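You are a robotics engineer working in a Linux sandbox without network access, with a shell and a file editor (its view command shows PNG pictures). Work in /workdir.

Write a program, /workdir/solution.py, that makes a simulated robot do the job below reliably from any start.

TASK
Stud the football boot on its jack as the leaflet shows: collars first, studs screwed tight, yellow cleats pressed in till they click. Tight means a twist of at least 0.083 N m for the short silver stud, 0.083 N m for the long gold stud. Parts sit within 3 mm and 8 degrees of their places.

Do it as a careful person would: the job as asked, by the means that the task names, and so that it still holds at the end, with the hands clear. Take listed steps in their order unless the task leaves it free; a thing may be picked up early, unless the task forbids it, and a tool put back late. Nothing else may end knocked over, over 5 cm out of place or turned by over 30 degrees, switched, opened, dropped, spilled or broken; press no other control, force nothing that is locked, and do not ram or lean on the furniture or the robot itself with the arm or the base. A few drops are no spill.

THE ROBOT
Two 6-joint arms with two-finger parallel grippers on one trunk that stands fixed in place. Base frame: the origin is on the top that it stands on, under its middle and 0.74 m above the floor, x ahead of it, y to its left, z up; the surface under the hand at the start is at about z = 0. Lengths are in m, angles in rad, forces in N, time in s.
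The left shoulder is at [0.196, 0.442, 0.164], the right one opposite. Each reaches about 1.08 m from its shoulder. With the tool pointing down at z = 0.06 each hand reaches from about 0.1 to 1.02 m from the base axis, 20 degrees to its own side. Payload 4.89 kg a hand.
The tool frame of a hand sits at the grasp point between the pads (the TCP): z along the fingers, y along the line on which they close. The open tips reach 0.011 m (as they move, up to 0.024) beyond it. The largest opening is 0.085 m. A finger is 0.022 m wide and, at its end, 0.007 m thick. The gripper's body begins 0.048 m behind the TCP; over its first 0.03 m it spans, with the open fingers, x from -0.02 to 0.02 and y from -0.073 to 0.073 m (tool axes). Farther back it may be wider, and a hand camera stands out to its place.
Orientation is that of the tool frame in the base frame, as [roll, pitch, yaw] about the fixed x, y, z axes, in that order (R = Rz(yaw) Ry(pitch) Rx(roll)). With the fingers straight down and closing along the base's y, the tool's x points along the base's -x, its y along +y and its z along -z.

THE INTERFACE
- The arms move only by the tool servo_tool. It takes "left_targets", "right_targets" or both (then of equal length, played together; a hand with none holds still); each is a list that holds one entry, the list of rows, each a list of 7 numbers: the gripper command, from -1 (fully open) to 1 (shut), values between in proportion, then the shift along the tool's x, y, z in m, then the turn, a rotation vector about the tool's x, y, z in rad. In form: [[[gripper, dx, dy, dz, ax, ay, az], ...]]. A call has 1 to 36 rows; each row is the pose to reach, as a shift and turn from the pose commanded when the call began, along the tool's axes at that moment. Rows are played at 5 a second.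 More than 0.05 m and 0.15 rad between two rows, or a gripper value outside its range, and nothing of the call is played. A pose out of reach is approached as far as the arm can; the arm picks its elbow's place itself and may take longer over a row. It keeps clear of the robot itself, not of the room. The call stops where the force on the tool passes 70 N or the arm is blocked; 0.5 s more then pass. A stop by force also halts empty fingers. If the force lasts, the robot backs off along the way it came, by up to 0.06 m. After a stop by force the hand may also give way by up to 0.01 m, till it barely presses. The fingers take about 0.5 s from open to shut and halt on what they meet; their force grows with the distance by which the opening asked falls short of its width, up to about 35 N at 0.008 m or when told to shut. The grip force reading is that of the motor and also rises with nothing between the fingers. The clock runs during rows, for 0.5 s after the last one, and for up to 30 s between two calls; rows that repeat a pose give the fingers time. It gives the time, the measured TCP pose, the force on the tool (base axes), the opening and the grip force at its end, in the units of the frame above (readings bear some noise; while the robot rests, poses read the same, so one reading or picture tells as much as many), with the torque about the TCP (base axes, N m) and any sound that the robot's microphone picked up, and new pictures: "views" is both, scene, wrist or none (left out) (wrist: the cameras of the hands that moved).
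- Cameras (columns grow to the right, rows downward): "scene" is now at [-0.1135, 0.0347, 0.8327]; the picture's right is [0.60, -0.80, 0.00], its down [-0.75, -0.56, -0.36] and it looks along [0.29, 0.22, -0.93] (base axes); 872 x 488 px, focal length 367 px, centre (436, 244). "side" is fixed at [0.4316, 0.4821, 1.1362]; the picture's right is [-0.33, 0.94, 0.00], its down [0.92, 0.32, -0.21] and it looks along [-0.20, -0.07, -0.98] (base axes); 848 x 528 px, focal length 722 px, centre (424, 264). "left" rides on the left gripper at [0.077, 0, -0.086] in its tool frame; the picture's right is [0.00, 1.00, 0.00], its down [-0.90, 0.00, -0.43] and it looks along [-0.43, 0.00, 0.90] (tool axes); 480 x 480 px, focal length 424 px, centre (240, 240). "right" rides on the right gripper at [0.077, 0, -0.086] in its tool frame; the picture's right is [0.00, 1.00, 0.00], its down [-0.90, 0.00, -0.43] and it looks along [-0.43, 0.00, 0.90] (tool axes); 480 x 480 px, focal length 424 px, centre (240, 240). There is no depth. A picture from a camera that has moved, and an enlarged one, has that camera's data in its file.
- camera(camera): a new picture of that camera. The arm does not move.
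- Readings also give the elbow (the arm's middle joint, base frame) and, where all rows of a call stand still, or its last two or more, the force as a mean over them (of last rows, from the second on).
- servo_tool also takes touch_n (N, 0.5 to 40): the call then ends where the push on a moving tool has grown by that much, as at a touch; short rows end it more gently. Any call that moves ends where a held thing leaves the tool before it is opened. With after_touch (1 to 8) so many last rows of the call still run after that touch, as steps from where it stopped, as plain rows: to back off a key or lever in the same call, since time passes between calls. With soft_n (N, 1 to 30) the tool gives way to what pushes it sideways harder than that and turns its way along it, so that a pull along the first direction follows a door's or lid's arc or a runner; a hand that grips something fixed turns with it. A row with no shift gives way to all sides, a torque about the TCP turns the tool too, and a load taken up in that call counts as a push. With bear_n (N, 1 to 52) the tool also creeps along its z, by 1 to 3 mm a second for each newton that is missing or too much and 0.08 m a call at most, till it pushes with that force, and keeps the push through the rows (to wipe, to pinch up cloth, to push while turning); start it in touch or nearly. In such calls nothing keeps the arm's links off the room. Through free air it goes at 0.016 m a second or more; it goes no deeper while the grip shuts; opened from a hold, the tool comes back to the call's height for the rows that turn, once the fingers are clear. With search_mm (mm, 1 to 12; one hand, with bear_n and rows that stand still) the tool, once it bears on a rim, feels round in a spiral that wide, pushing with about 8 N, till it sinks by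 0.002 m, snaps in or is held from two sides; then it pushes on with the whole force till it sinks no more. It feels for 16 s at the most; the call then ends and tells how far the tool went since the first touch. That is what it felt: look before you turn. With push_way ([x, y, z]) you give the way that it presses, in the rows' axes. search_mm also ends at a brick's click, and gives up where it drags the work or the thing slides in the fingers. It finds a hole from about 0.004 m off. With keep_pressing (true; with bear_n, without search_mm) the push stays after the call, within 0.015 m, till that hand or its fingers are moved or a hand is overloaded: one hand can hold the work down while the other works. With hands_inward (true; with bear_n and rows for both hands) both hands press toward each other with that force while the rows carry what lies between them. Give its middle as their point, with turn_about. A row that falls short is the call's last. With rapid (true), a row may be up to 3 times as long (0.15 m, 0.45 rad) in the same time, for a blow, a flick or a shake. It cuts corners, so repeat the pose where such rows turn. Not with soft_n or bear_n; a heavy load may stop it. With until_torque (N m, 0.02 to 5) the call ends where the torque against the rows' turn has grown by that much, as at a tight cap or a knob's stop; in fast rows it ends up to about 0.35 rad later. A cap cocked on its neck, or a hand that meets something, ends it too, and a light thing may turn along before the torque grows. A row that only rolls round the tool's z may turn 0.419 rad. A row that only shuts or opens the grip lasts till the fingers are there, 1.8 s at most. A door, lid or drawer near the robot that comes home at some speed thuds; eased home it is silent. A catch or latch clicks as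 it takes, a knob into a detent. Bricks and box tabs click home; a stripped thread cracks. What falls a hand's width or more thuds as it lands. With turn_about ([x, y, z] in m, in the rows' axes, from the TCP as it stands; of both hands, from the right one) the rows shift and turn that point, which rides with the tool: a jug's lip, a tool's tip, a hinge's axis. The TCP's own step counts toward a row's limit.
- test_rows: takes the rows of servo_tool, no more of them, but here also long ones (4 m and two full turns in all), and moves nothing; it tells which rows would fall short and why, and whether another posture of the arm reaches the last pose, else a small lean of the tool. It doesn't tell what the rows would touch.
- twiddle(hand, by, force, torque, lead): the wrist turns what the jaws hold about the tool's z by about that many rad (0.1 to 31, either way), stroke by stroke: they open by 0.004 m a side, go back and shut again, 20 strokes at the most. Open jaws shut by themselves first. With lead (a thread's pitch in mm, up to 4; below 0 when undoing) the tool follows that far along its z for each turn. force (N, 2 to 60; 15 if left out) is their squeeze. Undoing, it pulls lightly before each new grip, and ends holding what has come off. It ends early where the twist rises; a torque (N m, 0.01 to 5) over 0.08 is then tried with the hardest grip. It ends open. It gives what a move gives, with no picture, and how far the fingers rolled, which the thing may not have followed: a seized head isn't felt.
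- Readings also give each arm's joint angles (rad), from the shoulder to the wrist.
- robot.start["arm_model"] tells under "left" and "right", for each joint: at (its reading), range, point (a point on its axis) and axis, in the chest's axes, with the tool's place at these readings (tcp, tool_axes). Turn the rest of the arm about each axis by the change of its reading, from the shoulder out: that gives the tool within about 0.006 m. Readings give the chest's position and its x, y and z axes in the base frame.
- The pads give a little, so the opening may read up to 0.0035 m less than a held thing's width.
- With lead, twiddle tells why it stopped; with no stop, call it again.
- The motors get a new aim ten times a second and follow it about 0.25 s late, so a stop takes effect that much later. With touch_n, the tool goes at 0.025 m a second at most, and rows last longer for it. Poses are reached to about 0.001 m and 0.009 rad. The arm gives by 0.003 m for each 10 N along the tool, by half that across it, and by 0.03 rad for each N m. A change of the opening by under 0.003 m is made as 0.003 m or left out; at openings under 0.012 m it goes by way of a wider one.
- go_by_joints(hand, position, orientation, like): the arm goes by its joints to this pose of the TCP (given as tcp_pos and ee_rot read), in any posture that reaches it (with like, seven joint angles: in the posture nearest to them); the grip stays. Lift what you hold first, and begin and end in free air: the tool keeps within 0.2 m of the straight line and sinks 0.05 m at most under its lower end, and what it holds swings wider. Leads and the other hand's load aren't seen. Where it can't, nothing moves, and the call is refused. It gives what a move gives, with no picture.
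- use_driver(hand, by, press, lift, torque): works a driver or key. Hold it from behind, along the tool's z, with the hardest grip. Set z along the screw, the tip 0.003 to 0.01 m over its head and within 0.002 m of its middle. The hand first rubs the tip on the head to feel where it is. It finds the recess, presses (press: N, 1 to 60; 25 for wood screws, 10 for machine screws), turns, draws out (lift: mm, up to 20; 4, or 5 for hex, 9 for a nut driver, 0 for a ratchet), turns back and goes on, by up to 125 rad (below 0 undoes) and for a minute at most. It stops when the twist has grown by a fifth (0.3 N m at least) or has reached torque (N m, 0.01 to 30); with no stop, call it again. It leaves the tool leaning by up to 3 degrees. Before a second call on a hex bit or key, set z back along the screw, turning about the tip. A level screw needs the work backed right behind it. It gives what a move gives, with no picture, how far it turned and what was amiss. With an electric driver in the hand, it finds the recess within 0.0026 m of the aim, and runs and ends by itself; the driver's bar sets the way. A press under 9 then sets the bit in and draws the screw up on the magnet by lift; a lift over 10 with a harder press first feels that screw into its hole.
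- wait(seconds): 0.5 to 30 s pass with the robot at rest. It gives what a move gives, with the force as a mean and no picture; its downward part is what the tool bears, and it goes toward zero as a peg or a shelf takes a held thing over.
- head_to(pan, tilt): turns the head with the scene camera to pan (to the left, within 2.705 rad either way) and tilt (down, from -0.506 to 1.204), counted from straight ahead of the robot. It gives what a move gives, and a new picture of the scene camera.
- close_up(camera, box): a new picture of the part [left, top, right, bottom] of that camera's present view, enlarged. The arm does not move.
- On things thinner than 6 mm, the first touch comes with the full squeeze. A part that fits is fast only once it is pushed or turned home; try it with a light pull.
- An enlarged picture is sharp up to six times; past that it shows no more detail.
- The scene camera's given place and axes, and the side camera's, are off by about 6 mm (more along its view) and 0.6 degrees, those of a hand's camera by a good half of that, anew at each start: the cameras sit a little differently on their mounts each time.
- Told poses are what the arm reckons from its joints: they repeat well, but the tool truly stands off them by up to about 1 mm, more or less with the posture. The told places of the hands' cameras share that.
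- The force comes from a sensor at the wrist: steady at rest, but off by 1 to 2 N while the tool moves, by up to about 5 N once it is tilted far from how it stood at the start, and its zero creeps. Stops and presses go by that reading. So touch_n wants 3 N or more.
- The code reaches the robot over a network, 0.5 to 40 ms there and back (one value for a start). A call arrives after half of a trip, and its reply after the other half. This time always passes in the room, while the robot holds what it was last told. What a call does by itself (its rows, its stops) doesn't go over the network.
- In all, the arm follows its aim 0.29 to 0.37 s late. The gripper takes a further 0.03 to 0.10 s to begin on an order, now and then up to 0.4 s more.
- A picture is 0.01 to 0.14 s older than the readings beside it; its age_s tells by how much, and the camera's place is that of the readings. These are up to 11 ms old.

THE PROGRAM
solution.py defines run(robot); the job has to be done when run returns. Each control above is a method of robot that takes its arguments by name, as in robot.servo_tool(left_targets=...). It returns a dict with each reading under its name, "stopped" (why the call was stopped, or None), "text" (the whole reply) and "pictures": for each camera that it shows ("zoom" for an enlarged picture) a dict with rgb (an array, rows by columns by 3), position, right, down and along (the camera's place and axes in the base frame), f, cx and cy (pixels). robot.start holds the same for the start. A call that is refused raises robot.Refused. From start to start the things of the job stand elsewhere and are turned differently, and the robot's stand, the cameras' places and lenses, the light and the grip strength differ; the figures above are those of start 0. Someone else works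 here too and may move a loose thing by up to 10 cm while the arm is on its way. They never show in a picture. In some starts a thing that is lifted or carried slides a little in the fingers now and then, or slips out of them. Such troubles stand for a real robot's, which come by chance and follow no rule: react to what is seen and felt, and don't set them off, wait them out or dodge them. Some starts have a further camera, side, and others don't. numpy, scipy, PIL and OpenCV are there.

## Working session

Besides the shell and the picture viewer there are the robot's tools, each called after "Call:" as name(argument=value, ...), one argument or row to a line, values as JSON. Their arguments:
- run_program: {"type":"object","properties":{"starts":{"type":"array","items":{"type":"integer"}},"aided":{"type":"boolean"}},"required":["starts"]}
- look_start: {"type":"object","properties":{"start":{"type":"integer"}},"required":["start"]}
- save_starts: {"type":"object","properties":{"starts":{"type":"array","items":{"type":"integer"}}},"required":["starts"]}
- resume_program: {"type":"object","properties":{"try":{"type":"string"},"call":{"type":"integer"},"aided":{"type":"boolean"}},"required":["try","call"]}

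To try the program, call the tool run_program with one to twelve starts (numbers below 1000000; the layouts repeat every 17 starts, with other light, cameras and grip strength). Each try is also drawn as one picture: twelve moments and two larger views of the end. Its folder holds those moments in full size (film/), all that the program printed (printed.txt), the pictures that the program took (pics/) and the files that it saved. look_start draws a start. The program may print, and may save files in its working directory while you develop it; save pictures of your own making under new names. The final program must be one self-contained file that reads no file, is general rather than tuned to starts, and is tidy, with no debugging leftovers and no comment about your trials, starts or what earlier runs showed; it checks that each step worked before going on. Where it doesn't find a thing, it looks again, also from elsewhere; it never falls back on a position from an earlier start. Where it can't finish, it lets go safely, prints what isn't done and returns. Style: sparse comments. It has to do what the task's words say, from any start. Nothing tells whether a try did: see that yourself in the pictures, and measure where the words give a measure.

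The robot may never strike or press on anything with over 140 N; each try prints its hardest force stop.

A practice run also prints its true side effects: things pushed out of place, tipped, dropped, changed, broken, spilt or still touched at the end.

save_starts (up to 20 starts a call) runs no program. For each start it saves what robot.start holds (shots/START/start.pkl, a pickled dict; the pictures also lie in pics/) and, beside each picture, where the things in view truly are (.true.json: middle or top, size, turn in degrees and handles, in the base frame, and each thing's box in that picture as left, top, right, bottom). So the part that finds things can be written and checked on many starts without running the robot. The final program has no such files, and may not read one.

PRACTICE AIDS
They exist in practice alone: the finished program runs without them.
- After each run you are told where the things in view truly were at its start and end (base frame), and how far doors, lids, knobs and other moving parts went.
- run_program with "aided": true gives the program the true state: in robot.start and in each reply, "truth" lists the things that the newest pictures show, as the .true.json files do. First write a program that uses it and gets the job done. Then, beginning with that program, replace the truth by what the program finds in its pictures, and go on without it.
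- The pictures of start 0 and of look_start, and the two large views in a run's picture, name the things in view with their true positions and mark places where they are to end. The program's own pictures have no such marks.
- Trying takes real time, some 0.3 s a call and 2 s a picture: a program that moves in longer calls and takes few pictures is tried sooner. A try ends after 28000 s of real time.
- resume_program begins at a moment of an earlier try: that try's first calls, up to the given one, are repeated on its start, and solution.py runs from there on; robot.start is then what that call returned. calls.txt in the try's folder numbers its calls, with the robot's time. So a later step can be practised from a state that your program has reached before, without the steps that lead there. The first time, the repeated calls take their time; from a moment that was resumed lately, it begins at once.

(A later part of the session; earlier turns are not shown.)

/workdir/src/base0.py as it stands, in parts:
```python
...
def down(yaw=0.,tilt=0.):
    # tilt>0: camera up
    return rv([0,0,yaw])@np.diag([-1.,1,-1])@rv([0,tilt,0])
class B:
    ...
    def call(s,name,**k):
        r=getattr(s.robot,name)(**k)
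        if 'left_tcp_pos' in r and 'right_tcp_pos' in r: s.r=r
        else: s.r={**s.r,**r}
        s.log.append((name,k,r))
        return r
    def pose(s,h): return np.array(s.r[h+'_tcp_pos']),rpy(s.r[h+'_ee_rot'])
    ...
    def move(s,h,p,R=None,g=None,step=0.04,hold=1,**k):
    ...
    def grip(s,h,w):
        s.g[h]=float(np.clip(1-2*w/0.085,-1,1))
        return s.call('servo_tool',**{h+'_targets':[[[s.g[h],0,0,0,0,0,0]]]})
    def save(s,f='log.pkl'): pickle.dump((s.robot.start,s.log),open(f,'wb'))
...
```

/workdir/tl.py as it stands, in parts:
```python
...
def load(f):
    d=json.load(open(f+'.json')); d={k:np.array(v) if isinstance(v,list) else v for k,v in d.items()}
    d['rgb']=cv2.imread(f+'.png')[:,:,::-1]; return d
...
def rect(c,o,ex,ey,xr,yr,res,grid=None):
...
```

View /workdir/my/a.png

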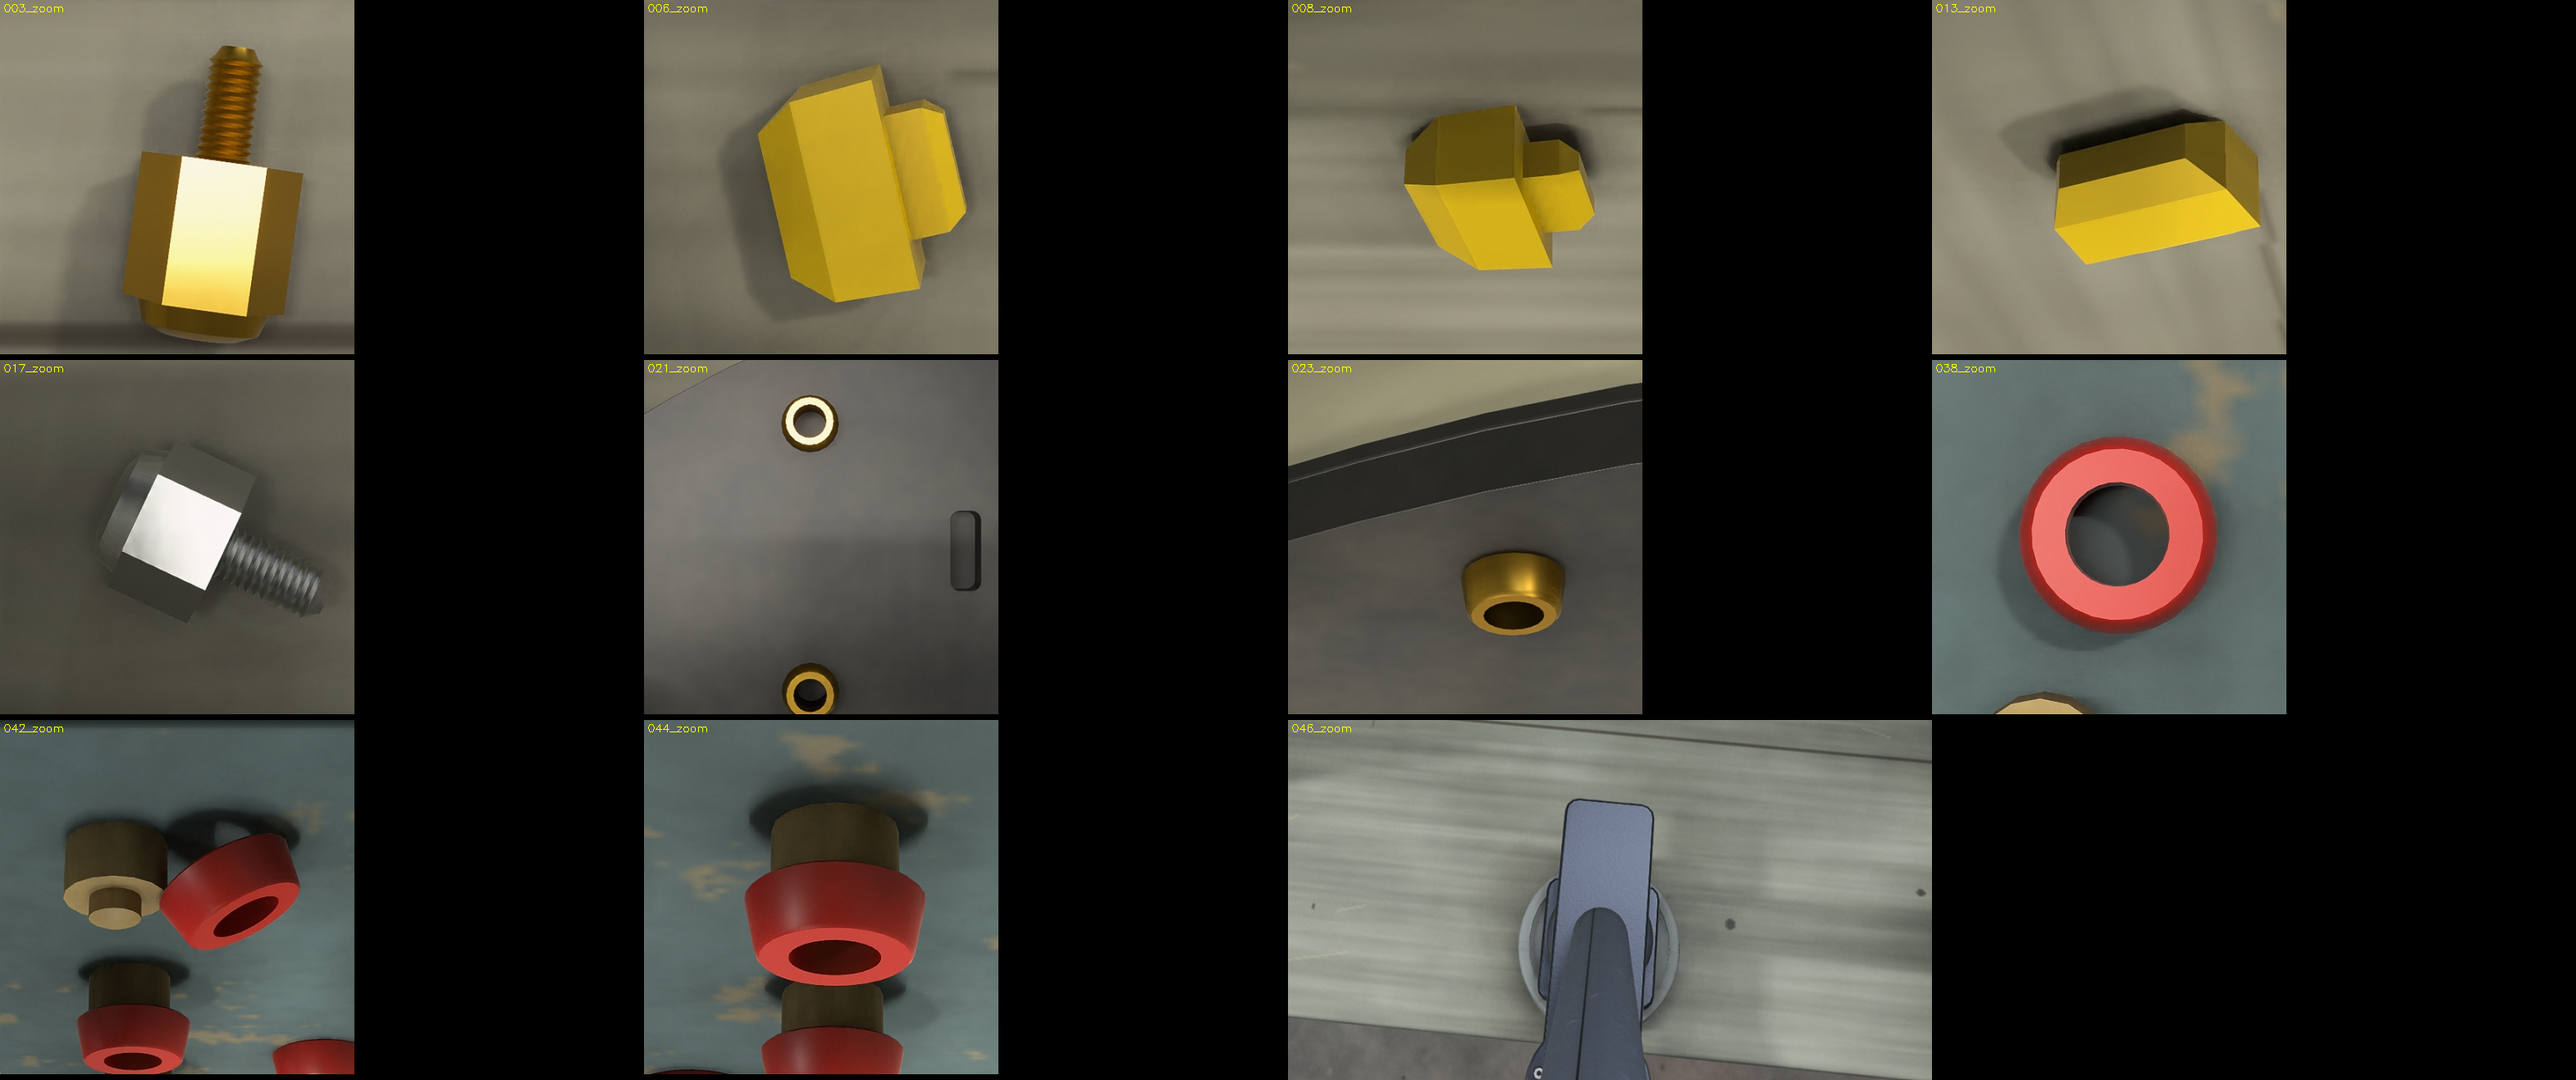

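View /workdir/my/b.png

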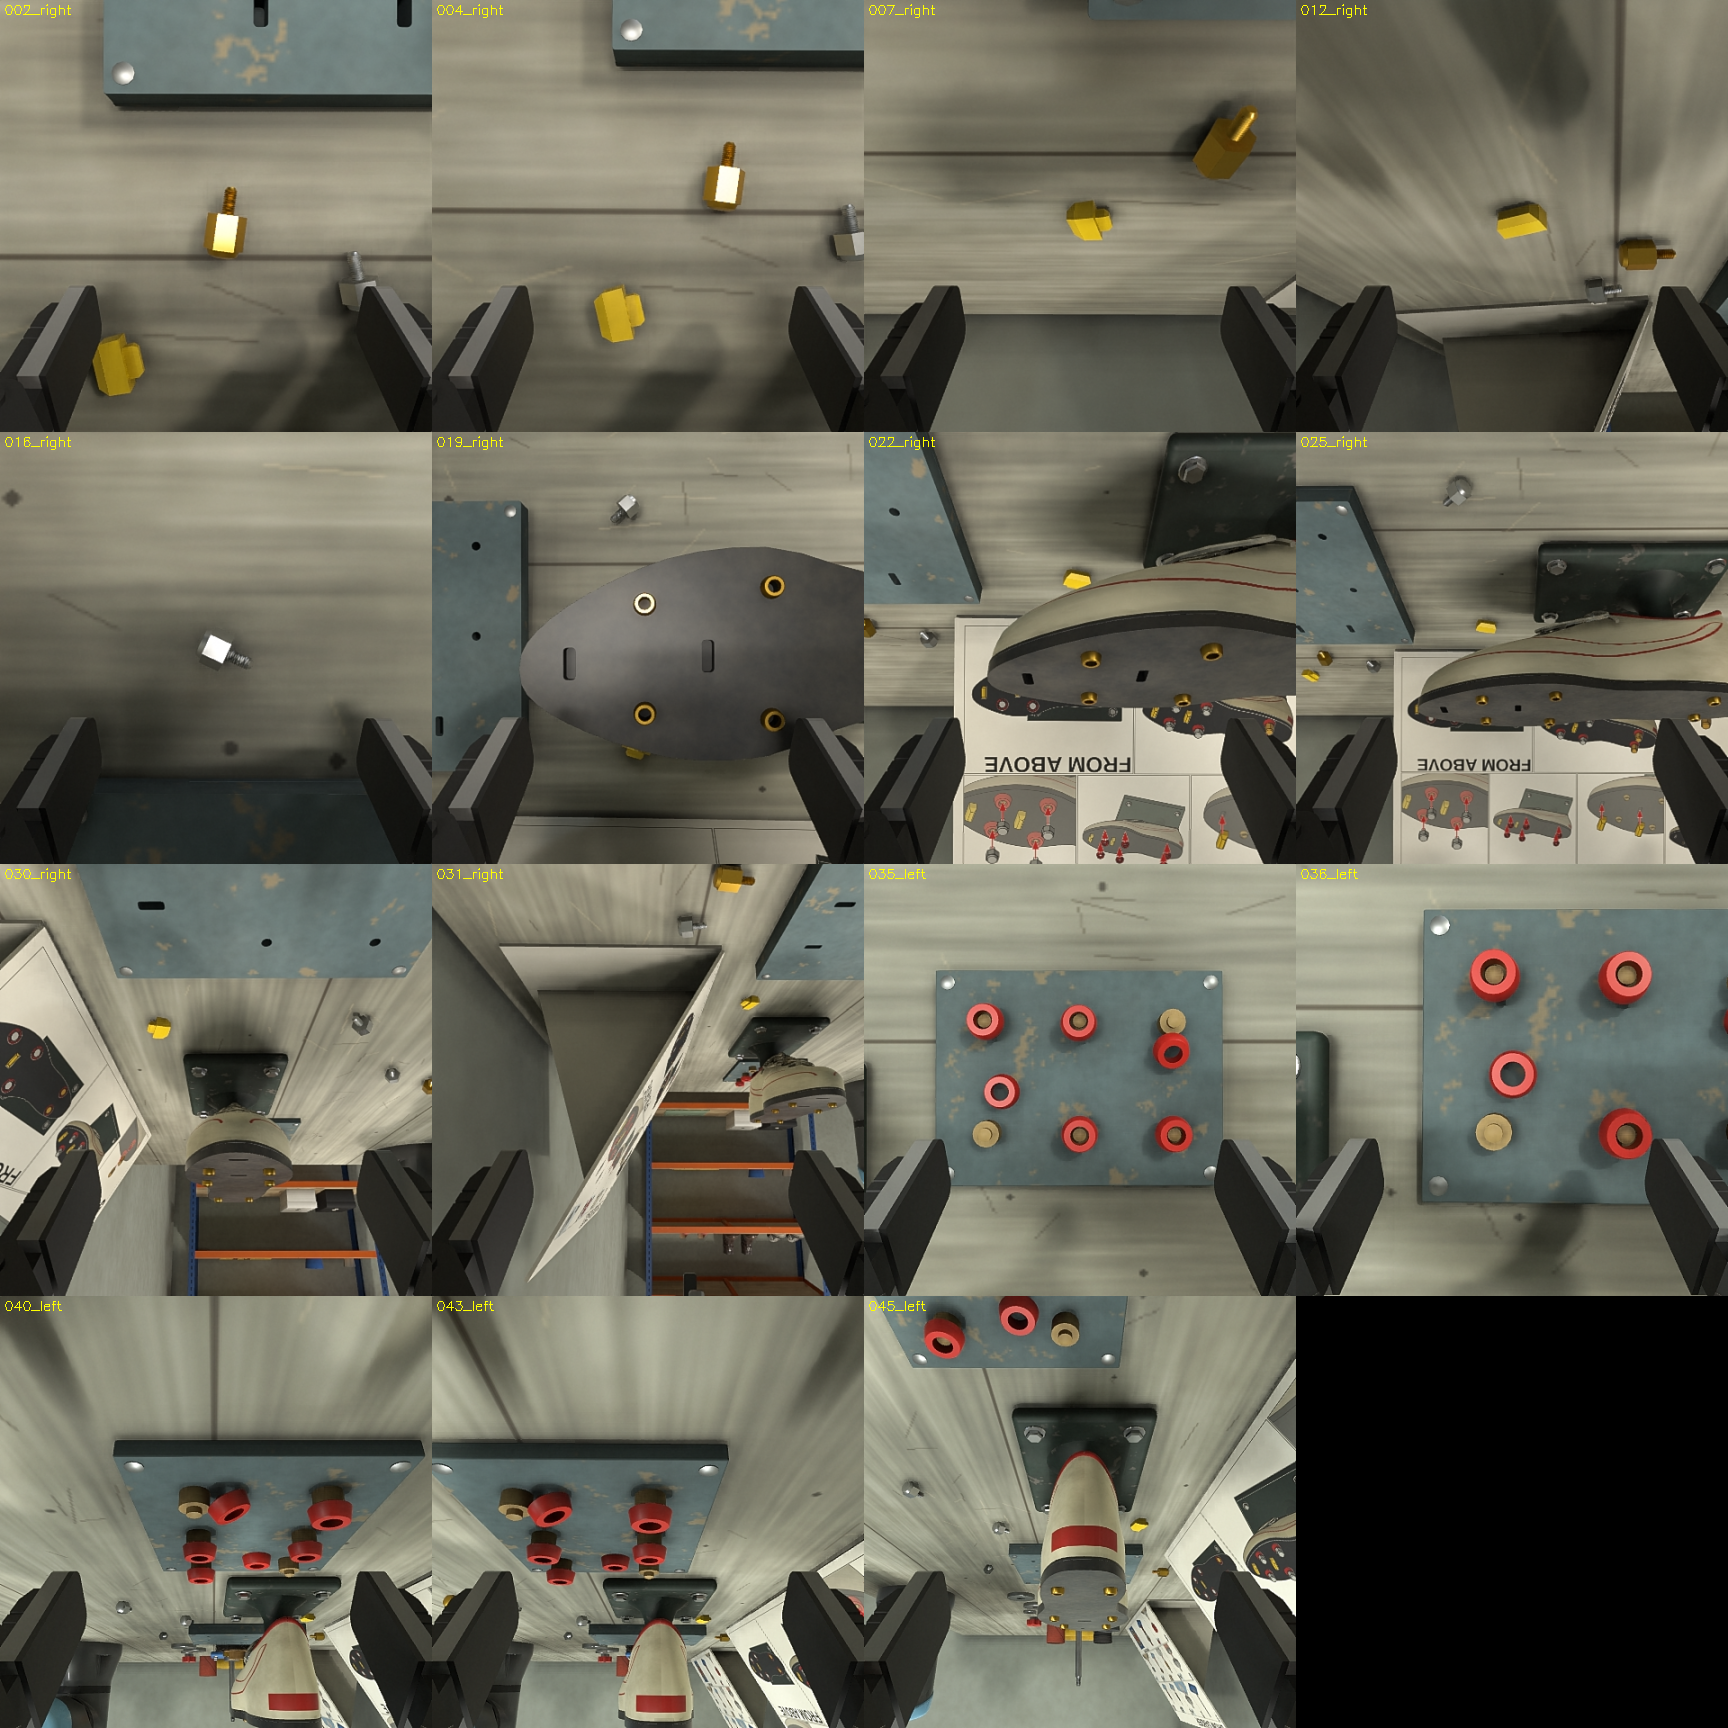

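```bash
cd /workdir; cat >> tl.py <<'E'
def fixcam(c,x):
    Rc=np.stack([c['right'],c['down'],c['along']],1)
    R2=Rc@Rot.from_rotvec(x[3:6]).as_matrix()
    return dict(c,position=c['position']+Rc@x[:3],right=R2[:,0],down=R2[:,1],along=R2[:,2])
E
python3 - <<'E'
from tl import *
x=np.array([-0.004,-0.0023,-0.0044,-0.0016,-0.0037,-0.0033])
D='runs/004_start4/pics/'
def R(f,o,yaw,s=0.017,fix=True,g=0.002):
    c=load(D+f); c=fixcam(c,x) if fix else c
    a=np.radians(yaw)
    return rect(c,o,[np.cos(a),np.sin(a),0],[np.sin(a),-np.cos(a),0],(-s,s),(-s,s),2*s/600,g)[:600,:600]
ims=[R('003_zoom',[0.529,-0.2265,0.0065],-8),R('017_zoom',[0.255,-0.2105,0.0065],65),R('006_zoom',[0.583,-0.2675,0.008],-77),
R('021_zoom',[0.384,-0.0255,0.1213],0,0.008,g=0.001),R('021_zoom',[0.405,0.0,0.117],0,0.010,g=0.001),R('038_zoom',[0.372,0.247,0.015],0,fix=False)]
cv2.imwrite('my/a.png',np.vstack([np.hstack(ims[:3]),np.hstack(ims[3:])]))
E
```

```text
(no output)
```

View /workdir/my/a.png

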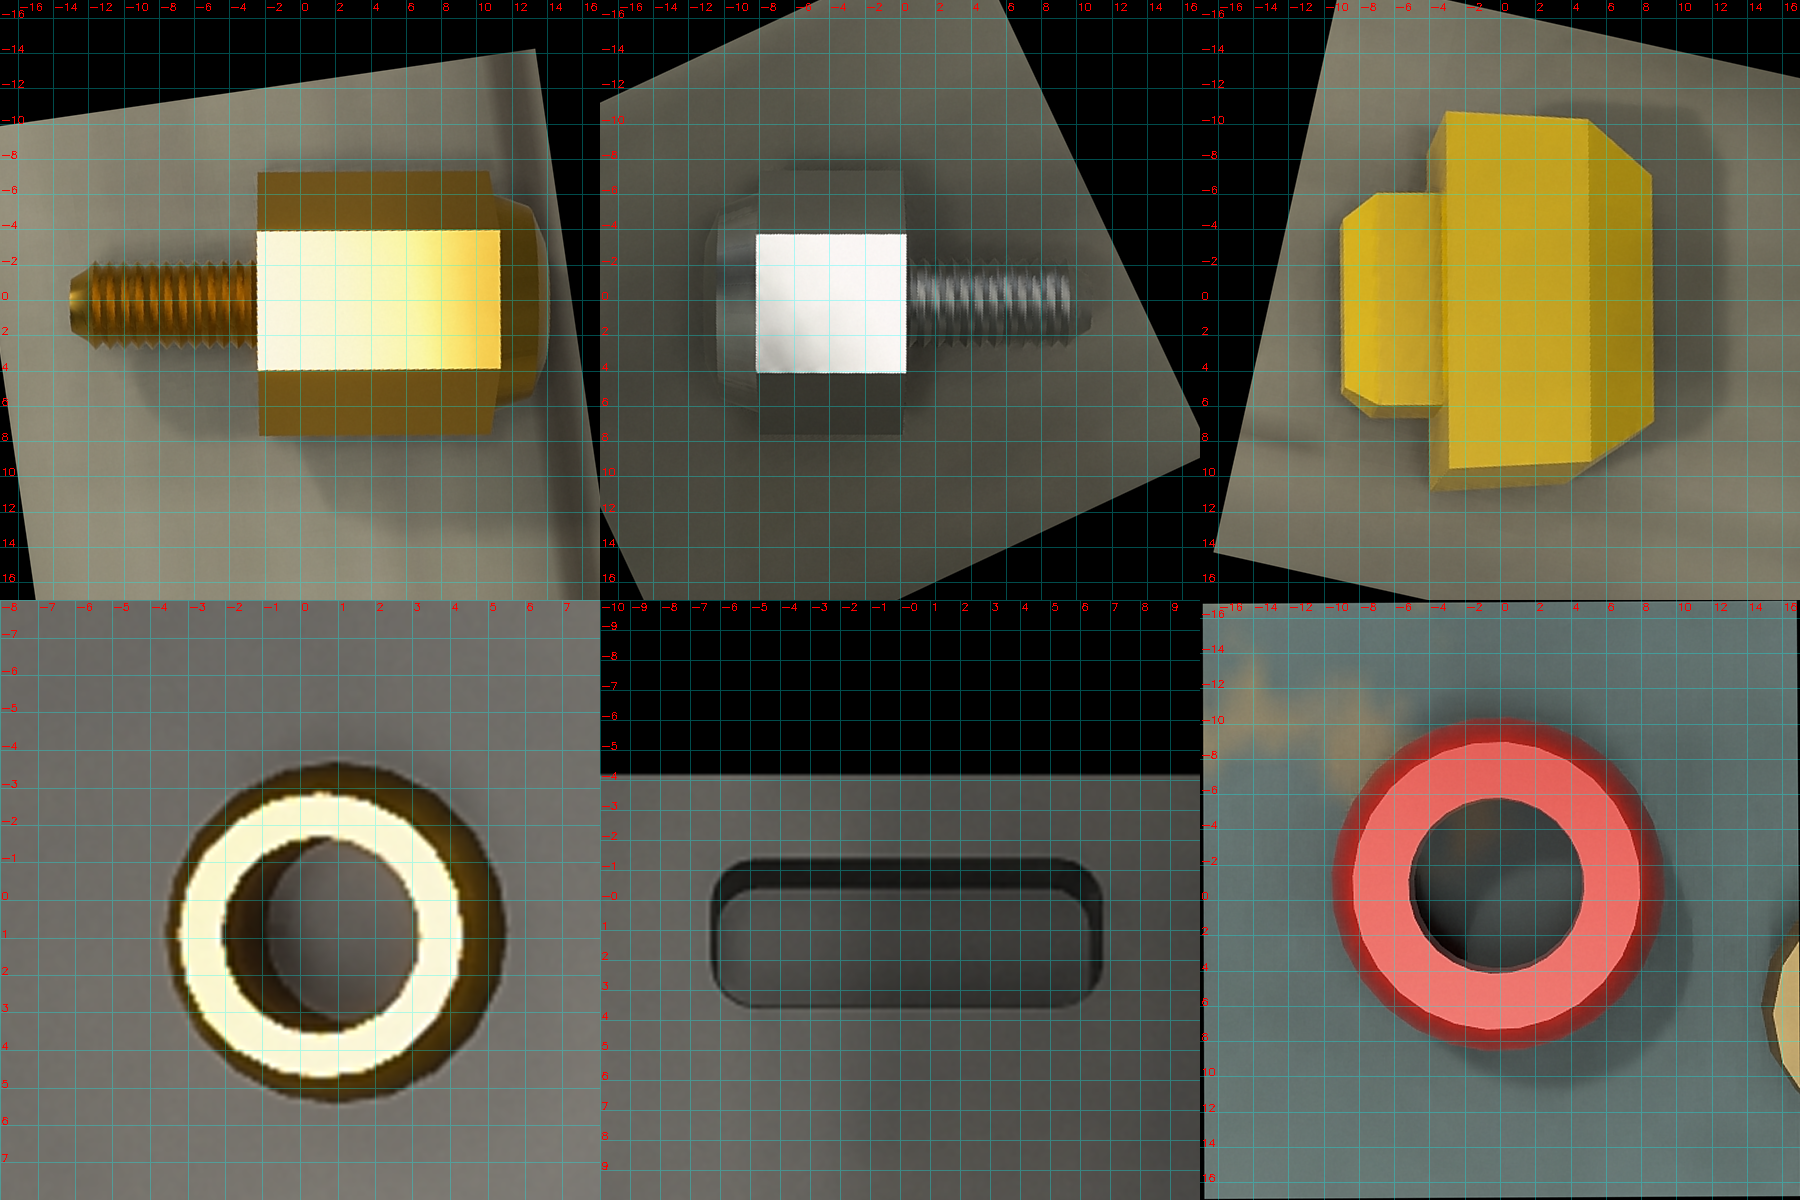

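```bash
cd /workdir; cat > src/e3.py <<'E'
def run(robot):
    b=B(robot)
    h='right'
    def show(r,t=''):
        print(t,r['time'],r[h+'_tcp_pos'],r[h+'_ee_rot'],r[h+'_ft_force'],r[h+'_ft_torque'],r[h+'_gripper_width'],r[h+'_gripper_force'],r['stopped'])
    def rel(d,n=1,hold=0,**k):
        rows=[[b.g[h],*(np.array(d)*(i+1)/n).tolist()] for i in range(n)]
        r=b.call('servo_tool',right_targets=[rows+[rows[-1]]*hold],**k); show(r,str(d)); return r
    show(b.move(h,[0.22,-0.12,0.10],down(),hold=0))
    for i in range(3): show(b.call('wait',seconds=0.5))
    for d in [[.0003,0,0],[.0003,0,0],[.0003,0,0],[-.0003,0,0],[-.0003,0,0],[-.0003,0,0],[0,.0005,0],[0,-.0005,0],[0,0,.0005],[0,0,-.0005],[0.02,0,0],[0,0,0],[-0.02,0,0],[0,0,0],[0,0,0.03],[0,0,0],[0,0,0]]:
        rel(d+[0,0,0])
    for w in [0.03,0.02,0.012,0.0]:
        show(b.grip(h,w),'grip')
        b.call('camera',camera=h)
    for w in [0.0,0.015,0.03,0.085]:
        b.grip(h,w)
        r=rel([0,0,0.07,0,0,0],n=14,touch_n=3.); print(r['text'].split('\n')[0])
        show(b.call('wait',seconds=0.5))
        rel([0,0,-0.02,0,0,0],n=2,hold=2)
    print(b.call('test_rows',right_targets=[[[0,0.3,0,0,0,0,0],[0,0.3,-0.3,0,0,0,0]]]))
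    print(b.call('test_rows',right_targets=[[[0,0.,0,-0.1,0,0,0],[0,-0.9,0,-0.1,0,0,0]]]))
    print(b.call('test_rows',right_targets=[[[0,0.,0,-0.1,0,0,0]]]))
    b.save()
E
cat src/base0.py src/e3.py > solution.py
```

```text
(no output)
```

Call:
run_program(
  starts=[4],
)

```text
start 4: the program ran to its end; ended at 47 s after 48 calls; force stops 0; side effects: none; picture: runs/005_start4/film.png
truly, at the start (base frame, m): red stud collar middle [0.335, 0.24, 0.02], turned -90.0 degrees; red stud collar middle [0.336, 0.29, 0.02], turned -86.0 degrees; red stud collar middle [0.351, 0.34, 0.015], turned -85.0 degrees; red stud collar middle [0.372, 0.247, 0.012], turned -107.0 degrees; red stud collar middle [0.395, 0.29, 0.02], turned -90.0 degrees; red stud collar middle [0.395, 0.34, 0.02], turned -90.0 degrees; short silver stud middle [0.256, -0.21, 0.006], turned 65.0 degrees; short silver stud middle [0.243, 0.053, 0.006], turned -64.0 degrees; short silver stud middle [0.308, -0.042, 0.006], turned -49.0 degrees; short silver stud middle [0.551, -0.177, 0.006], turned -169.0 degrees; long gold stud middle [0.19, 0.082, 0.006], turned 112.0 degrees; long gold stud middle [0.53, -0.226, 0.006], turned -8.0 degrees; yellow cleat middle [0.584, -0.267, 0.004], turned -77.0 degrees; yellow cleat middle [0.471, -0.033, 0.004], turned 162.0 degrees; leaflet middle [0.619, 0.067, 0.133], turned -91.0 degrees; small brush wheel middle [0.395, -0.405, 0.017], turned -90.0 degrees
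truly, at the end (base frame, m): red stud collar middle [0.335, 0.24, 0.02], turned -90.0 degrees; red stud collar middle [0.336, 0.29, 0.02], turned -86.0 degrees; red stud collar middle [0.351, 0.34, 0.015], turned -85.0 degrees; red stud collar middle [0.372, 0.247, 0.012], turned -107.0 degrees; red stud collar middle [0.395, 0.29, 0.02], turned -90.0 degrees; red stud collar middle [0.395, 0.34, 0.02], turned -90.0 degrees; short silver stud middle [0.256, -0.21, 0.006], turned 65.0 degrees; short silver stud middle [0.243, 0.053, 0.006], turned -64.0 degrees; short silver stud middle [0.308, -0.042, 0.006], turned -49.0 degrees; short silver stud middle [0.551, -0.177, 0.006], turned -169.0 degrees; long gold stud middle [0.19, 0.082, 0.006], turned 112.0 degrees; long gold stud middle [0.53, -0.226, 0.006], turned -8.0 degrees; yellow cleat middle [0.584, -0.267, 0.004], turned -77.0 degrees; steel flange middle [0.275, -0.43, 0.004], turned -90.0 degrees; small brush wheel middle [0.395, -0.405, 0.017], turned -90.0 degrees; leaflet middle [0.619, 0.067, 0.133], turned -91.0 degrees
-0.1, 0.0, 1.5] [0.02, -0.04, 0.03] 0.0148 0.1 stopped in row 6 (right hand): the force on the tool changed by as much as was asked; the commanded pose now lies on the row's line, as far along as the tool got
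time: 33.5
 34.5 [0.22, -0.1201, 0.0244] [3.141, 0.0, 3.141] [-0.1, -0.3, 0.4] [0.04, 0.0, 0.02] 0.0148 0.1 None
[0, 0, -0.02, 0, 0, 0] 35.9 [0.2198, -0.1201, 0.0443] [3.141, 0.0, 3.141] [0.1, 0.1, -0.3] [-0.01, 0.02, -0.02] 0.0148 0.1 None
[0, 0, 0.07, 0, 0, 0] 38.7 [0.2197, -0.1203, 0.0236] [3.141, 0.0, 3.141] [0.5, 0.3, 0.9] [-0.03, 0.08, 0.01] 0.0301 0.2 stopped in row 6 (right hand): the force on the tool changed by as much as was asked; the commanded pose now lies on the row's line, as far along as the tool got
time: 38.7
 39.7 [0.2197, -0.1203, 0.0236] [3.141, 0.0, 3.141] [0.5, 0.2, 0.3] [-0.05, 0.09, 0.0] 0.0301 0.1 None
[0, 0, -0.02, 0, 0, 0] 41.2 [0.2199, -0.1202, 0.0435] [3.141, 0.0, 3.141] [0.2, 0.1, -0.6] [0.0, 0.03, -0.01] 0.0301 0.0 None
[0, 0, 0.07, 0, 0, 0] 44.7 [0.2203, -0.1198, 0.011] [3.141, 0.0, 3.141] [0.1, 0.1, 1.7] [0.03, 0.01, -0.03] 0.0851 0.6 stopped in row 9 (right hand): the force on the tool changed by as much as was asked; the commanded pose now lies on the row's line, as far along as the tool got
time: 44.7
 45.7 [0.2203, -0.1198, 0.011] [3.141, 0.0, 3.141] [0.3, 0.0, 0.9] [0.04, -0.01, -0.02] 0.0851 0.5 None
[0, 0, -0.02, 0, 0, 0] 47.1 [0.2201, -0.1201, 0.0309] [3.141, 0.0, 3.141] [-0.2, 0.1, -0.4] [-0.02, -0.02, 0.0] 0.0851 0.0 None
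{'stopped': None, 'text': "right hand would fall short: row 2 (row 2: the arm would meet the robot's body; short by 0.205 m and 0.0 rad; no clear posture reaches the last pose from here; it does with the tool turned by [0.192, -0.192, 0.0] rad about the base axes)", 'right hand would fall short': "row 2 (row 2: the arm would meet the robot's body; short by 0.205 m and 0.0 rad; no clear posture reaches the last pose from here; it does with the tool turned by [0.192, -0.192, 0.0] rad about the base axes)", 'pictures': {}}
{'stopped': None, 'text': 'right hand would fall short: row 2 (row 2: joint 3 at its end (1 is at the shoulder); short by 0.211 m and 0.0 rad; no clear posture reaches the last pose from here)', 'right hand would fall short': 'row 2 (row 2: joint 3 at its end (1 is at the shoulder); short by 0.211 m and 0.0 rad; no clear posture reaches the last pose from here)', 'pictures': {}}
{'stopped': None, 'text': 'every row is in reach', 'every row is in reach': '', 'pictures': {}}
```

```bash
cd /workdir; cat runs/005*/printed.txt
```

```text
 2.9 [0.2196, -0.1204, 0.0993] [-3.14, 0.002, 3.141] [0.6, 0.4, 0.4] [-0.05, 0.08, 0.02] 0.0851 0.0 None
 3.9 [0.2199, -0.1206, 0.0995] [3.141, 0.0, 3.141] [0.6, 0.2, 0.3] [-0.03, 0.08, 0.01] 0.0851 0.0 None
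 4.9 [0.2199, -0.1206, 0.0995] [3.141, 0.0, 3.141] [0.6, 0.2, 0.2] [-0.02, 0.08, 0.02] 0.0851 0.2 None
 6.0 [0.2199, -0.1206, 0.0995] [3.141, 0.0, 3.141] [0.4, 0.4, 0.2] [-0.06, 0.06, 0.01] 0.0851 0.1 None
[0.0003, 0, 0, 0, 0, 0] 6.8 [0.2199, -0.1206, 0.0995] [3.141, 0.0, 3.141] [0.3, 0.2, 0.3] [-0.02, 0.04, 0.02] 0.0851 0.1 None
[0.0003, 0, 0, 0, 0, 0] 7.6 [0.2199, -0.1206, 0.0995] [3.141, 0.0, 3.141] [0.5, 0.2, 0.3] [-0.03, 0.07, 0.01] 0.0851 0.1 None
[0.0003, 0, 0, 0, 0, 0] 8.4 [0.2186, -0.1209, 0.0996] [3.141, 0.0, 3.141] [0.2, 0.3, 0.2] [-0.05, 0.03, 0.01] 0.0851 0.0 None
[-0.0003, 0, 0, 0, 0, 0] 9.3 [0.2186, -0.1208, 0.0996] [3.141, 0.0, 3.141] [0.2, 0.5, 0.2] [-0.07, 0.02, 0.02] 0.0851 0.1 None
[-0.0003, 0, 0, 0, 0, 0] 10.1 [0.2198, -0.1206, 0.0995] [3.141, 0.0, 3.141] [0.1, 0.3, 0.0] [-0.04, 0.01, 0.01] 0.0851 0.0 None
[-0.0003, 0, 0, 0, 0, 0] 10.9 [0.2198, -0.1207, 0.0995] [3.141, 0.0, 3.141] [0.0, 0.4, 0.0] [-0.05, 0.01, 0.01] 0.0851 0.0 None
[0, 0.0005, 0, 0, 0, 0] 11.8 [0.2197, -0.1196, 0.0995] [3.141, 0.0, 3.141] [0.1, 0.7, -0.2] [-0.1, 0.02, 0.02] 0.0851 0.0 None
[0, -0.0005, 0, 0, 0, 0] 12.6 [0.2197, -0.1206, 0.0994] [3.141, 0.0, 3.141] [0.0, 0.4, 0.2] [-0.05, 0.01, 0.01] 0.0851 0.0 None
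[0, 0, 0.0005, 0, 0, 0] 13.4 [0.2197, -0.1206, 0.0995] [3.141, 0.0, 3.141] [0.1, 0.5, 0.1] [-0.06, 0.01, 0.01] 0.0851 0.0 None
[0, 0, -0.0005, 0, 0, 0] 14.3 [0.2197, -0.1206, 0.0995] [3.141, 0.0, 3.141] [0.1, 0.5, 0.1] [-0.06, 0.01, 0.01] 0.0851 0.1 None
[0.02, 0, 0, 0, 0, 0] 15.1 [0.2001, -0.1204, 0.0993] [3.141, 0.002, 3.141] [0.7, 0.1, -0.1] [0.0, 0.1, 0.0] 0.0851 0.0 None
[0, 0, 0, 0, 0, 0] 15.9 [0.2002, -0.1202, 0.0993] [3.141, 0.0, 3.141] [0.6, -0.1, 0.0] [0.03, 0.08, 0.0] 0.0851 0.1 None
[-0.02, 0, 0, 0, 0, 0] 16.8 [0.2203, -0.1209, 0.1] [3.14, -0.002, 3.141] [-0.3, 0.4, -0.2] [-0.06, -0.04, 0.0] 0.0851 0.1 None
[0, 0, 0, 0, 0, 0] 17.6 [0.22, -0.121, 0.1] [3.141, 0.0, 3.141] [-0.2, 0.7, -0.3] [-0.1, -0.02, 0.0] 0.0851 0.0 None
[0, 0, 0.03, 0, 0, 0] 18.4 [0.2201, -0.1206, 0.0699] [3.141, 0.0, 3.141] [0.2, 0.6, 0.4] [-0.09, 0.04, 0.02] 0.0851 0.0 None
[0, 0, 0, 0, 0, 0] 19.3 [0.22, -0.1207, 0.0698] [3.141, 0.0, 3.141] [0.3, 0.5, 0.4] [-0.07, 0.06, 0.01] 0.0851 0.1 None
[0, 0, 0, 0, 0, 0] 20.1 [0.22, -0.1206, 0.0698] [3.141, 0.0, 3.141] [0.3, 0.5, 0.3] [-0.07, 0.04, 0.01] 0.0851 0.0 None
grip 21.3 [0.22, -0.1206, 0.0698] [3.141, 0.0, 3.141] [0.4, 0.6, 0.2] [-0.09, 0.06, 0.01] 0.0301 0.2 None
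grip 22.4 [0.22, -0.1206, 0.0697] [3.141, 0.0, 3.141] [0.4, 0.6, 0.2] [-0.07, 0.06, 0.01] 0.02 0.1 None
grip 23.5 [0.22, -0.1206, 0.0697] [3.141, 0.0, 3.141] [0.2, 0.5, 0.2] [-0.06, 0.04, 0.01] 0.0121 0.1 None
grip 24.5 [0.22, -0.1207, 0.0697] [3.141, 0.0, 3.141] [0.3, 0.5, 0.2] [-0.06, 0.06, 0.01] 0.0 28.4 None
[0, 0, 0.07, 0, 0, 0] 28.2 [0.2195, -0.1206, 0.0242] [3.141, 0.0, 3.141] [0.2, 0.1, 2.0] [0.0, 0.04, 0.02] 0.0 28.0 stopped in row 11 (right hand): the force on the tool changed by as much as was asked; the commanded pose now lies on the row's line, as far along as the tool got
time: 28.2
 29.2 [0.2196, -0.1206, 0.0242] [3.141, 0.0, 3.141] [0.2, 0.1, 0.7] [0.01, 0.04, 0.01] 0.0 28.3 None
[0, 0, -0.02, 0, 0, 0] 30.7 [0.2198, -0.1203, 0.044] [3.141, 0.0, 3.141] [0.2, 0.6, -0.4] [-0.09, 0.03, 0.0] 0.0 28.9 None
[0, 0, 0.07, 0, 0, 0] 33.5 [0.22, -0.1202, 0.0244] [3.141, 0.0, 3.141] [-0.1, 0.0, 1.5] [0.02, -0.04, 0.03] 0.0148 0.1 stopped in row 6 (right hand): the force on the tool changed by as much as was asked; the commanded pose now lies on the row's line, as far along as the tool got
time: 33.5
 34.5 [0.22, -0.1201, 0.0244] [3.141, 0.0, 3.141] [-0.1, -0.3, 0.4] [0.04, 0.0, 0.02] 0.0148 0.1 None
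[0, 0, -0.02, 0, 0, 0] 35.9 [0.2198, -0.1201, 0.0443] [3.141, 0.0, 3.141] [0.1, 0.1, -0.3] [-0.01, 0.02, -0.02] 0.0148 0.1 None
[0, 0, 0.07, 0, 0, 0] 38.7 [0.2197, -0.1203, 0.0236] [3.141, 0.0, 3.141] [0.5, 0.3, 0.9] [-0.03, 0.08, 0.01] 0.0301 0.2 stopped in row 6 (right hand): the force on the tool changed by as much as was asked; the commanded pose now lies on the row's line, as far along as the tool got
time: 38.7
 39.7 [0.2197, -0.1203, 0.0236] [3.141, 0.0, 3.141] [0.5, 0.2, 0.3] [-0.05, 0.09, 0.0] 0.0301 0.1 None
[0, 0, -0.02, 0, 0, 0] 41.2 [0.2199, -0.1202, 0.0435] [3.141, 0.0, 3.141] [0.2, 0.1, -0.6] [0.0, 0.03, -0.01] 0.0301 0.0 None
[0, 0, 0.07, 0, 0, 0] 44.7 [0.2203, -0.1198, 0.011] [3.141, 0.0, 3.141] [0.1, 0.1, 1.7] [0.03, 0.01, -0.03] 0.0851 0.6 stopped in row 9 (right hand): the force on the tool changed by as much as was asked; the commanded pose now lies on the row's line, as far along as the tool got
time: 44.7
 45.7 [0.2203, -0.1198, 0.011] [3.141, 0.0, 3.141] [0.3, 0.0, 0.9] [0.04, -0.01, -0.02] 0.0851 0.5 None
[0, 0, -0.02, 0, 0, 0] 47.1 [0.2201, -0.1201, 0.0309] [3.141, 0.0, 3.141] [-0.2, 0.1, -0.4] [-0.02, -0.02, 0.0] 0.0851 0.0 None
{'stopped': None, 'text': "right hand would fall short: row 2 (row 2: the arm would meet the robot's body; short by 0.205 m and 0.0 rad; no clear posture reaches the last pose from here; it does with the tool turned by [0.192, -0.192, 0.0] rad about the base axes)", 'right hand would fall short': "row 2 (row 2: the arm would meet the robot's body; short by 0.205 m and 0.0 rad; no clear posture reaches the last pose from here; it does with the tool turned by [0.192, -0.192, 0.0] rad about the base axes)", 'pictures': {}}
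{'stopped': None, 'text': 'right hand would fall short: row 2 (row 2: joint 3 at its end (1 is at the shoulder); short by 0.211 m and 0.0 rad; no clear posture reaches the last pose from here)', 'right hand would fall short': 'row 2 (row 2: joint 3 at its end (1 is at the shoulder); short by 0.211 m and 0.0 rad; no clear posture reaches the last pose from here)', 'pictures': {}}
{'stopped': None, 'text': 'every row is in reach', 'every row is in reach': '', 'pictures': {}}
```

```bash
cd /workdir; cat > src/e3.py <<'E'
def run(robot):
    b=B(robot)
    h='right'
    p0=np.array([0.22,-0.12,0.10]); acc=np.zeros(6)
    def rel(d,n=1,hold=0,**k):
        rows=[[b.g[h],*(np.array(d)*(i+1)/n).tolist()] for i in range(n)]
        r=b.call('servo_tool',right_targets=[rows+[rows[-1]]*hold],**k); acc[:]+=d
        print(np.round(acc*[-1000,1000,-1000,1000,1000,1000],2),np.round((b.pose(h)[0]-p0)*1000,1),np.round(Rot.from_matrix(down().T@b.pose(h)[1]).as_rotvec()*1000),r['right_joint angles'],r['right_ft_force']); return r
    b.move(h,p0,down(),hold=3)
    rel([0]*6)
    for ax,s in ((0,.0002),(1,.0002),(2,.0002),(5,.002),(4,.002)):
        for i in range(12): rel(np.eye(6)[ax]*s)
        for i in range(12): rel(-np.eye(6)[ax]*s)
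        print()
E
cat src/base0.py src/e3.py > solution.py
```

```text
(no output)
```

Call:
run_program(
  starts=[4],
)

```text
start 4: the program ran to its end; ended at 104 s after 122 calls; force stops 0; side effects: none; picture: runs/006_start4/film.png
truly, at the start (base frame, m): red stud collar middle [0.335, 0.24, 0.02], turned -90.0 degrees; red stud collar middle [0.336, 0.29, 0.02], turned -86.0 degrees; red stud collar middle [0.351, 0.34, 0.015], turned -85.0 degrees; red stud collar middle [0.372, 0.247, 0.012], turned -107.0 degrees; red stud collar middle [0.395, 0.29, 0.02], turned -90.0 degrees; red stud collar middle [0.395, 0.34, 0.02], turned -90.0 degrees; short silver stud middle [0.256, -0.21, 0.006], turned 65.0 degrees; short silver stud middle [0.243, 0.053, 0.006], turned -64.0 degrees; short silver stud middle [0.308, -0.042, 0.006], turned -49.0 degrees; short silver stud middle [0.551, -0.177, 0.006], turned -169.0 degrees; long gold stud middle [0.19, 0.082, 0.006], turned 112.0 degrees; long gold stud middle [0.53, -0.226, 0.006], turned -8.0 degrees; yellow cleat middle [0.584, -0.267, 0.004], turned -77.0 degrees; yellow cleat middle [0.471, -0.033, 0.004], turned 162.0 degrees; leaflet middle [0.619, 0.067, 0.133], turned -91.0 degrees; small brush wheel middle [0.395, -0.405, 0.017], turned -90.0 degrees
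truly, at the end (base frame, m): red stud collar middle [0.335, 0.24, 0.02], turned -90.0 degrees; red stud collar middle [0.336, 0.29, 0.02], turned -86.0 degrees; red stud collar middle [0.351, 0.34, 0.015], turned -85.0 degrees; red stud collar middle [0.372, 0.247, 0.012], turned -107.0 degrees; red stud collar middle [0.395, 0.29, 0.02], turned -90.0 degrees; red stud collar middle [0.395, 0.34, 0.02], turned -90.0 degrees; short silver stud middle [0.256, -0.21, 0.006], turned 65.0 degrees; short silver stud middle [0.243, 0.053, 0.006], turned -64.0 degrees; short silver stud middle [0.308, -0.042, 0.006], turned -49.0 degrees; short silver stud middle [0.551, -0.177, 0.006], turned -169.0 degrees; long gold stud middle [0.19, 0.082, 0.006], turned 112.0 degrees; long gold stud middle [0.53, -0.226, 0.006], turned -8.0 degrees; yellow cleat middle [0.584, -0.267, 0.004], turned -77.0 degrees; steel flange middle [0.275, -0.43, 0.004], turned -90.0 degrees; small brush wheel middle [0.395, -0.405, 0.017], turned -90.0 degrees; leaflet middle [0.619, 0.067, 0.133], turned -91.0 degrees
 [-1.  9. -0.] [0.67, -0.241, 0.0, 2.45, 2.203, 1.566, 0.67] [0.0, 0.2, -0.1]
[-0.  0. -0.  0. 10.  0.] [ 0.1 -0.5  0.4] [-1.  9. -0.] [0.67, -0.241, 0.0, 2.45, 2.203, 1.566, 0.67] [0.2, 0.4, -0.2]
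[-0.  0. -0.  0. 12.  0.] [ 0.1 -0.5  0.4] [-1.  9. -0.] [0.67, -0.241, 0.0, 2.45, 2.203, 1.566, 0.67] [0.2, 0.2, 0.1]
[-0.  0. -0.  0. 14.  0.] [ 0.2 -0.5  0.4] [-1.  9. -0.] [0.67, -0.241, 0.0, 2.45, 2.203, 1.566, 0.67] [0.3, 0.4, 0.0]
[-0.  0. -0.  0. 16.  0.] [ 0.2 -0.5  0.3] [ 1. 17. -0.] [0.667, -0.239, 0.0, 2.447, 2.194, 1.56, 0.667] [0.1, 0.3, 0.0]
[-0.  0. -0.  0. 18.  0.] [ 0.2 -0.5  0.4] [ 1. 17. -0.] [0.667, -0.239, 0.0, 2.447, 2.194, 1.56, 0.667] [0.0, 0.3, 0.0]
[-0.  0. -0.  0. 20.  0.] [ 0.2 -0.5  0.4] [ 1. 17. -0.] [0.667, -0.239, 0.0, 2.447, 2.194, 1.56, 0.667] [0.1, 0.4, -0.1]
[-0.  0. -0.  0. 22.  0.] [ 0.2 -0.5  0.4] [ 1. 17. -0.] [0.667, -0.239, 0.0, 2.447, 2.194, 1.56, 0.667] [-0.1, 0.2, 0.0]
[-0.  0. -0.  0. 24.  0.] [ 0.4 -0.5  0.3] [ 2. 24.  1.] [0.663, -0.237, 0.0, 2.443, 2.187, 1.557, 0.661] [-0.1, 0.2, -0.2]
[-0.  0. -0.  0. 22.  0.] [ 0.3 -0.5  0.3] [ 2. 26.  1.] [0.661, -0.236, 0.0, 2.443, 2.187, 1.555, 0.661] [-0.3, 0.3, -0.4]
[-0.  0. -0.  0. 20.  0.] [ 0.2 -0.5  0.3] [-1. 17.  1.] [0.667, -0.239, 0.0, 2.447, 2.196, 1.56, 0.667] [-0.5, 0.3, -0.3]
[-0.  0. -0.  0. 18.  0.] [ 0.2 -0.5  0.3] [-1. 17.  1.] [0.667, -0.239, 0.0, 2.447, 2.196, 1.56, 0.667] [-0.2, 0.4, -0.4]
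[-0.  0. -0.  0. 16.  0.] [ 0.2 -0.5  0.3] [-1. 17.  1.] [0.667, -0.239, 0.0, 2.447, 2.196, 1.56, 0.667] [-0.2, 0.3, -0.5]
[-0.  0. -0.  0. 14.  0.] [ 0.2 -0.5  0.3] [-1. 17.  1.] [0.667, -0.239, 0.0, 2.447, 2.196, 1.56, 0.667] [-0.3, 0.3, -0.3]
[-0.  0. -0.  0. 12.  0.] [ 0.2 -0.4  0.3] [1. 8. 0.] [0.67, -0.241, 0.0, 2.452, 2.204, 1.566, 0.67] [0.0, 0.5, -0.4]
[-0.  0. -0.  0. 10.  0.] [ 0.1 -0.5  0.3] [1. 8. 0.] [0.67, -0.241, 0.0, 2.452, 2.204, 1.566, 0.67] [0.1, 0.3, -0.5]
[-0.  0. -0.  0.  8.  0.] [ 0.1 -0.5  0.3] [1. 8. 0.] [0.67, -0.241, 0.0, 2.452, 2.204, 1.566, 0.67] [-0.2, 0.4, -0.5]
[-0.  0. -0.  0.  6.  0.] [ 0.1 -0.5  0.3] [1. 8. 0.] [0.67, -0.241, 0.0, 2.452, 2.204, 1.566, 0.67] [0.0, 0.5, -0.6]
[-0.  0. -0.  0.  4.  0.] [ 0.1 -0.5  0.3] [1. 8. 0.] [0.67, -0.241, 0.0, 2.452, 2.204, 1.566, 0.67] [0.0, 0.4, -0.3]
[-0.  0. -0.  0.  2.  0.] [ 0.1 -0.5  0.3] [-2.  0. -0.] [0.674, -0.244, 0.0, 2.456, 2.213, 1.571, 0.674] [0.1, 0.1, -0.1]
[-0.  0. -0.  0.  0.  0.] [ 0.  -0.5  0.3] [-2.  0. -0.] [0.674, -0.244, 0.0, 2.456, 2.213, 1.571, 0.674] [0.2, 0.1, -0.2]
```

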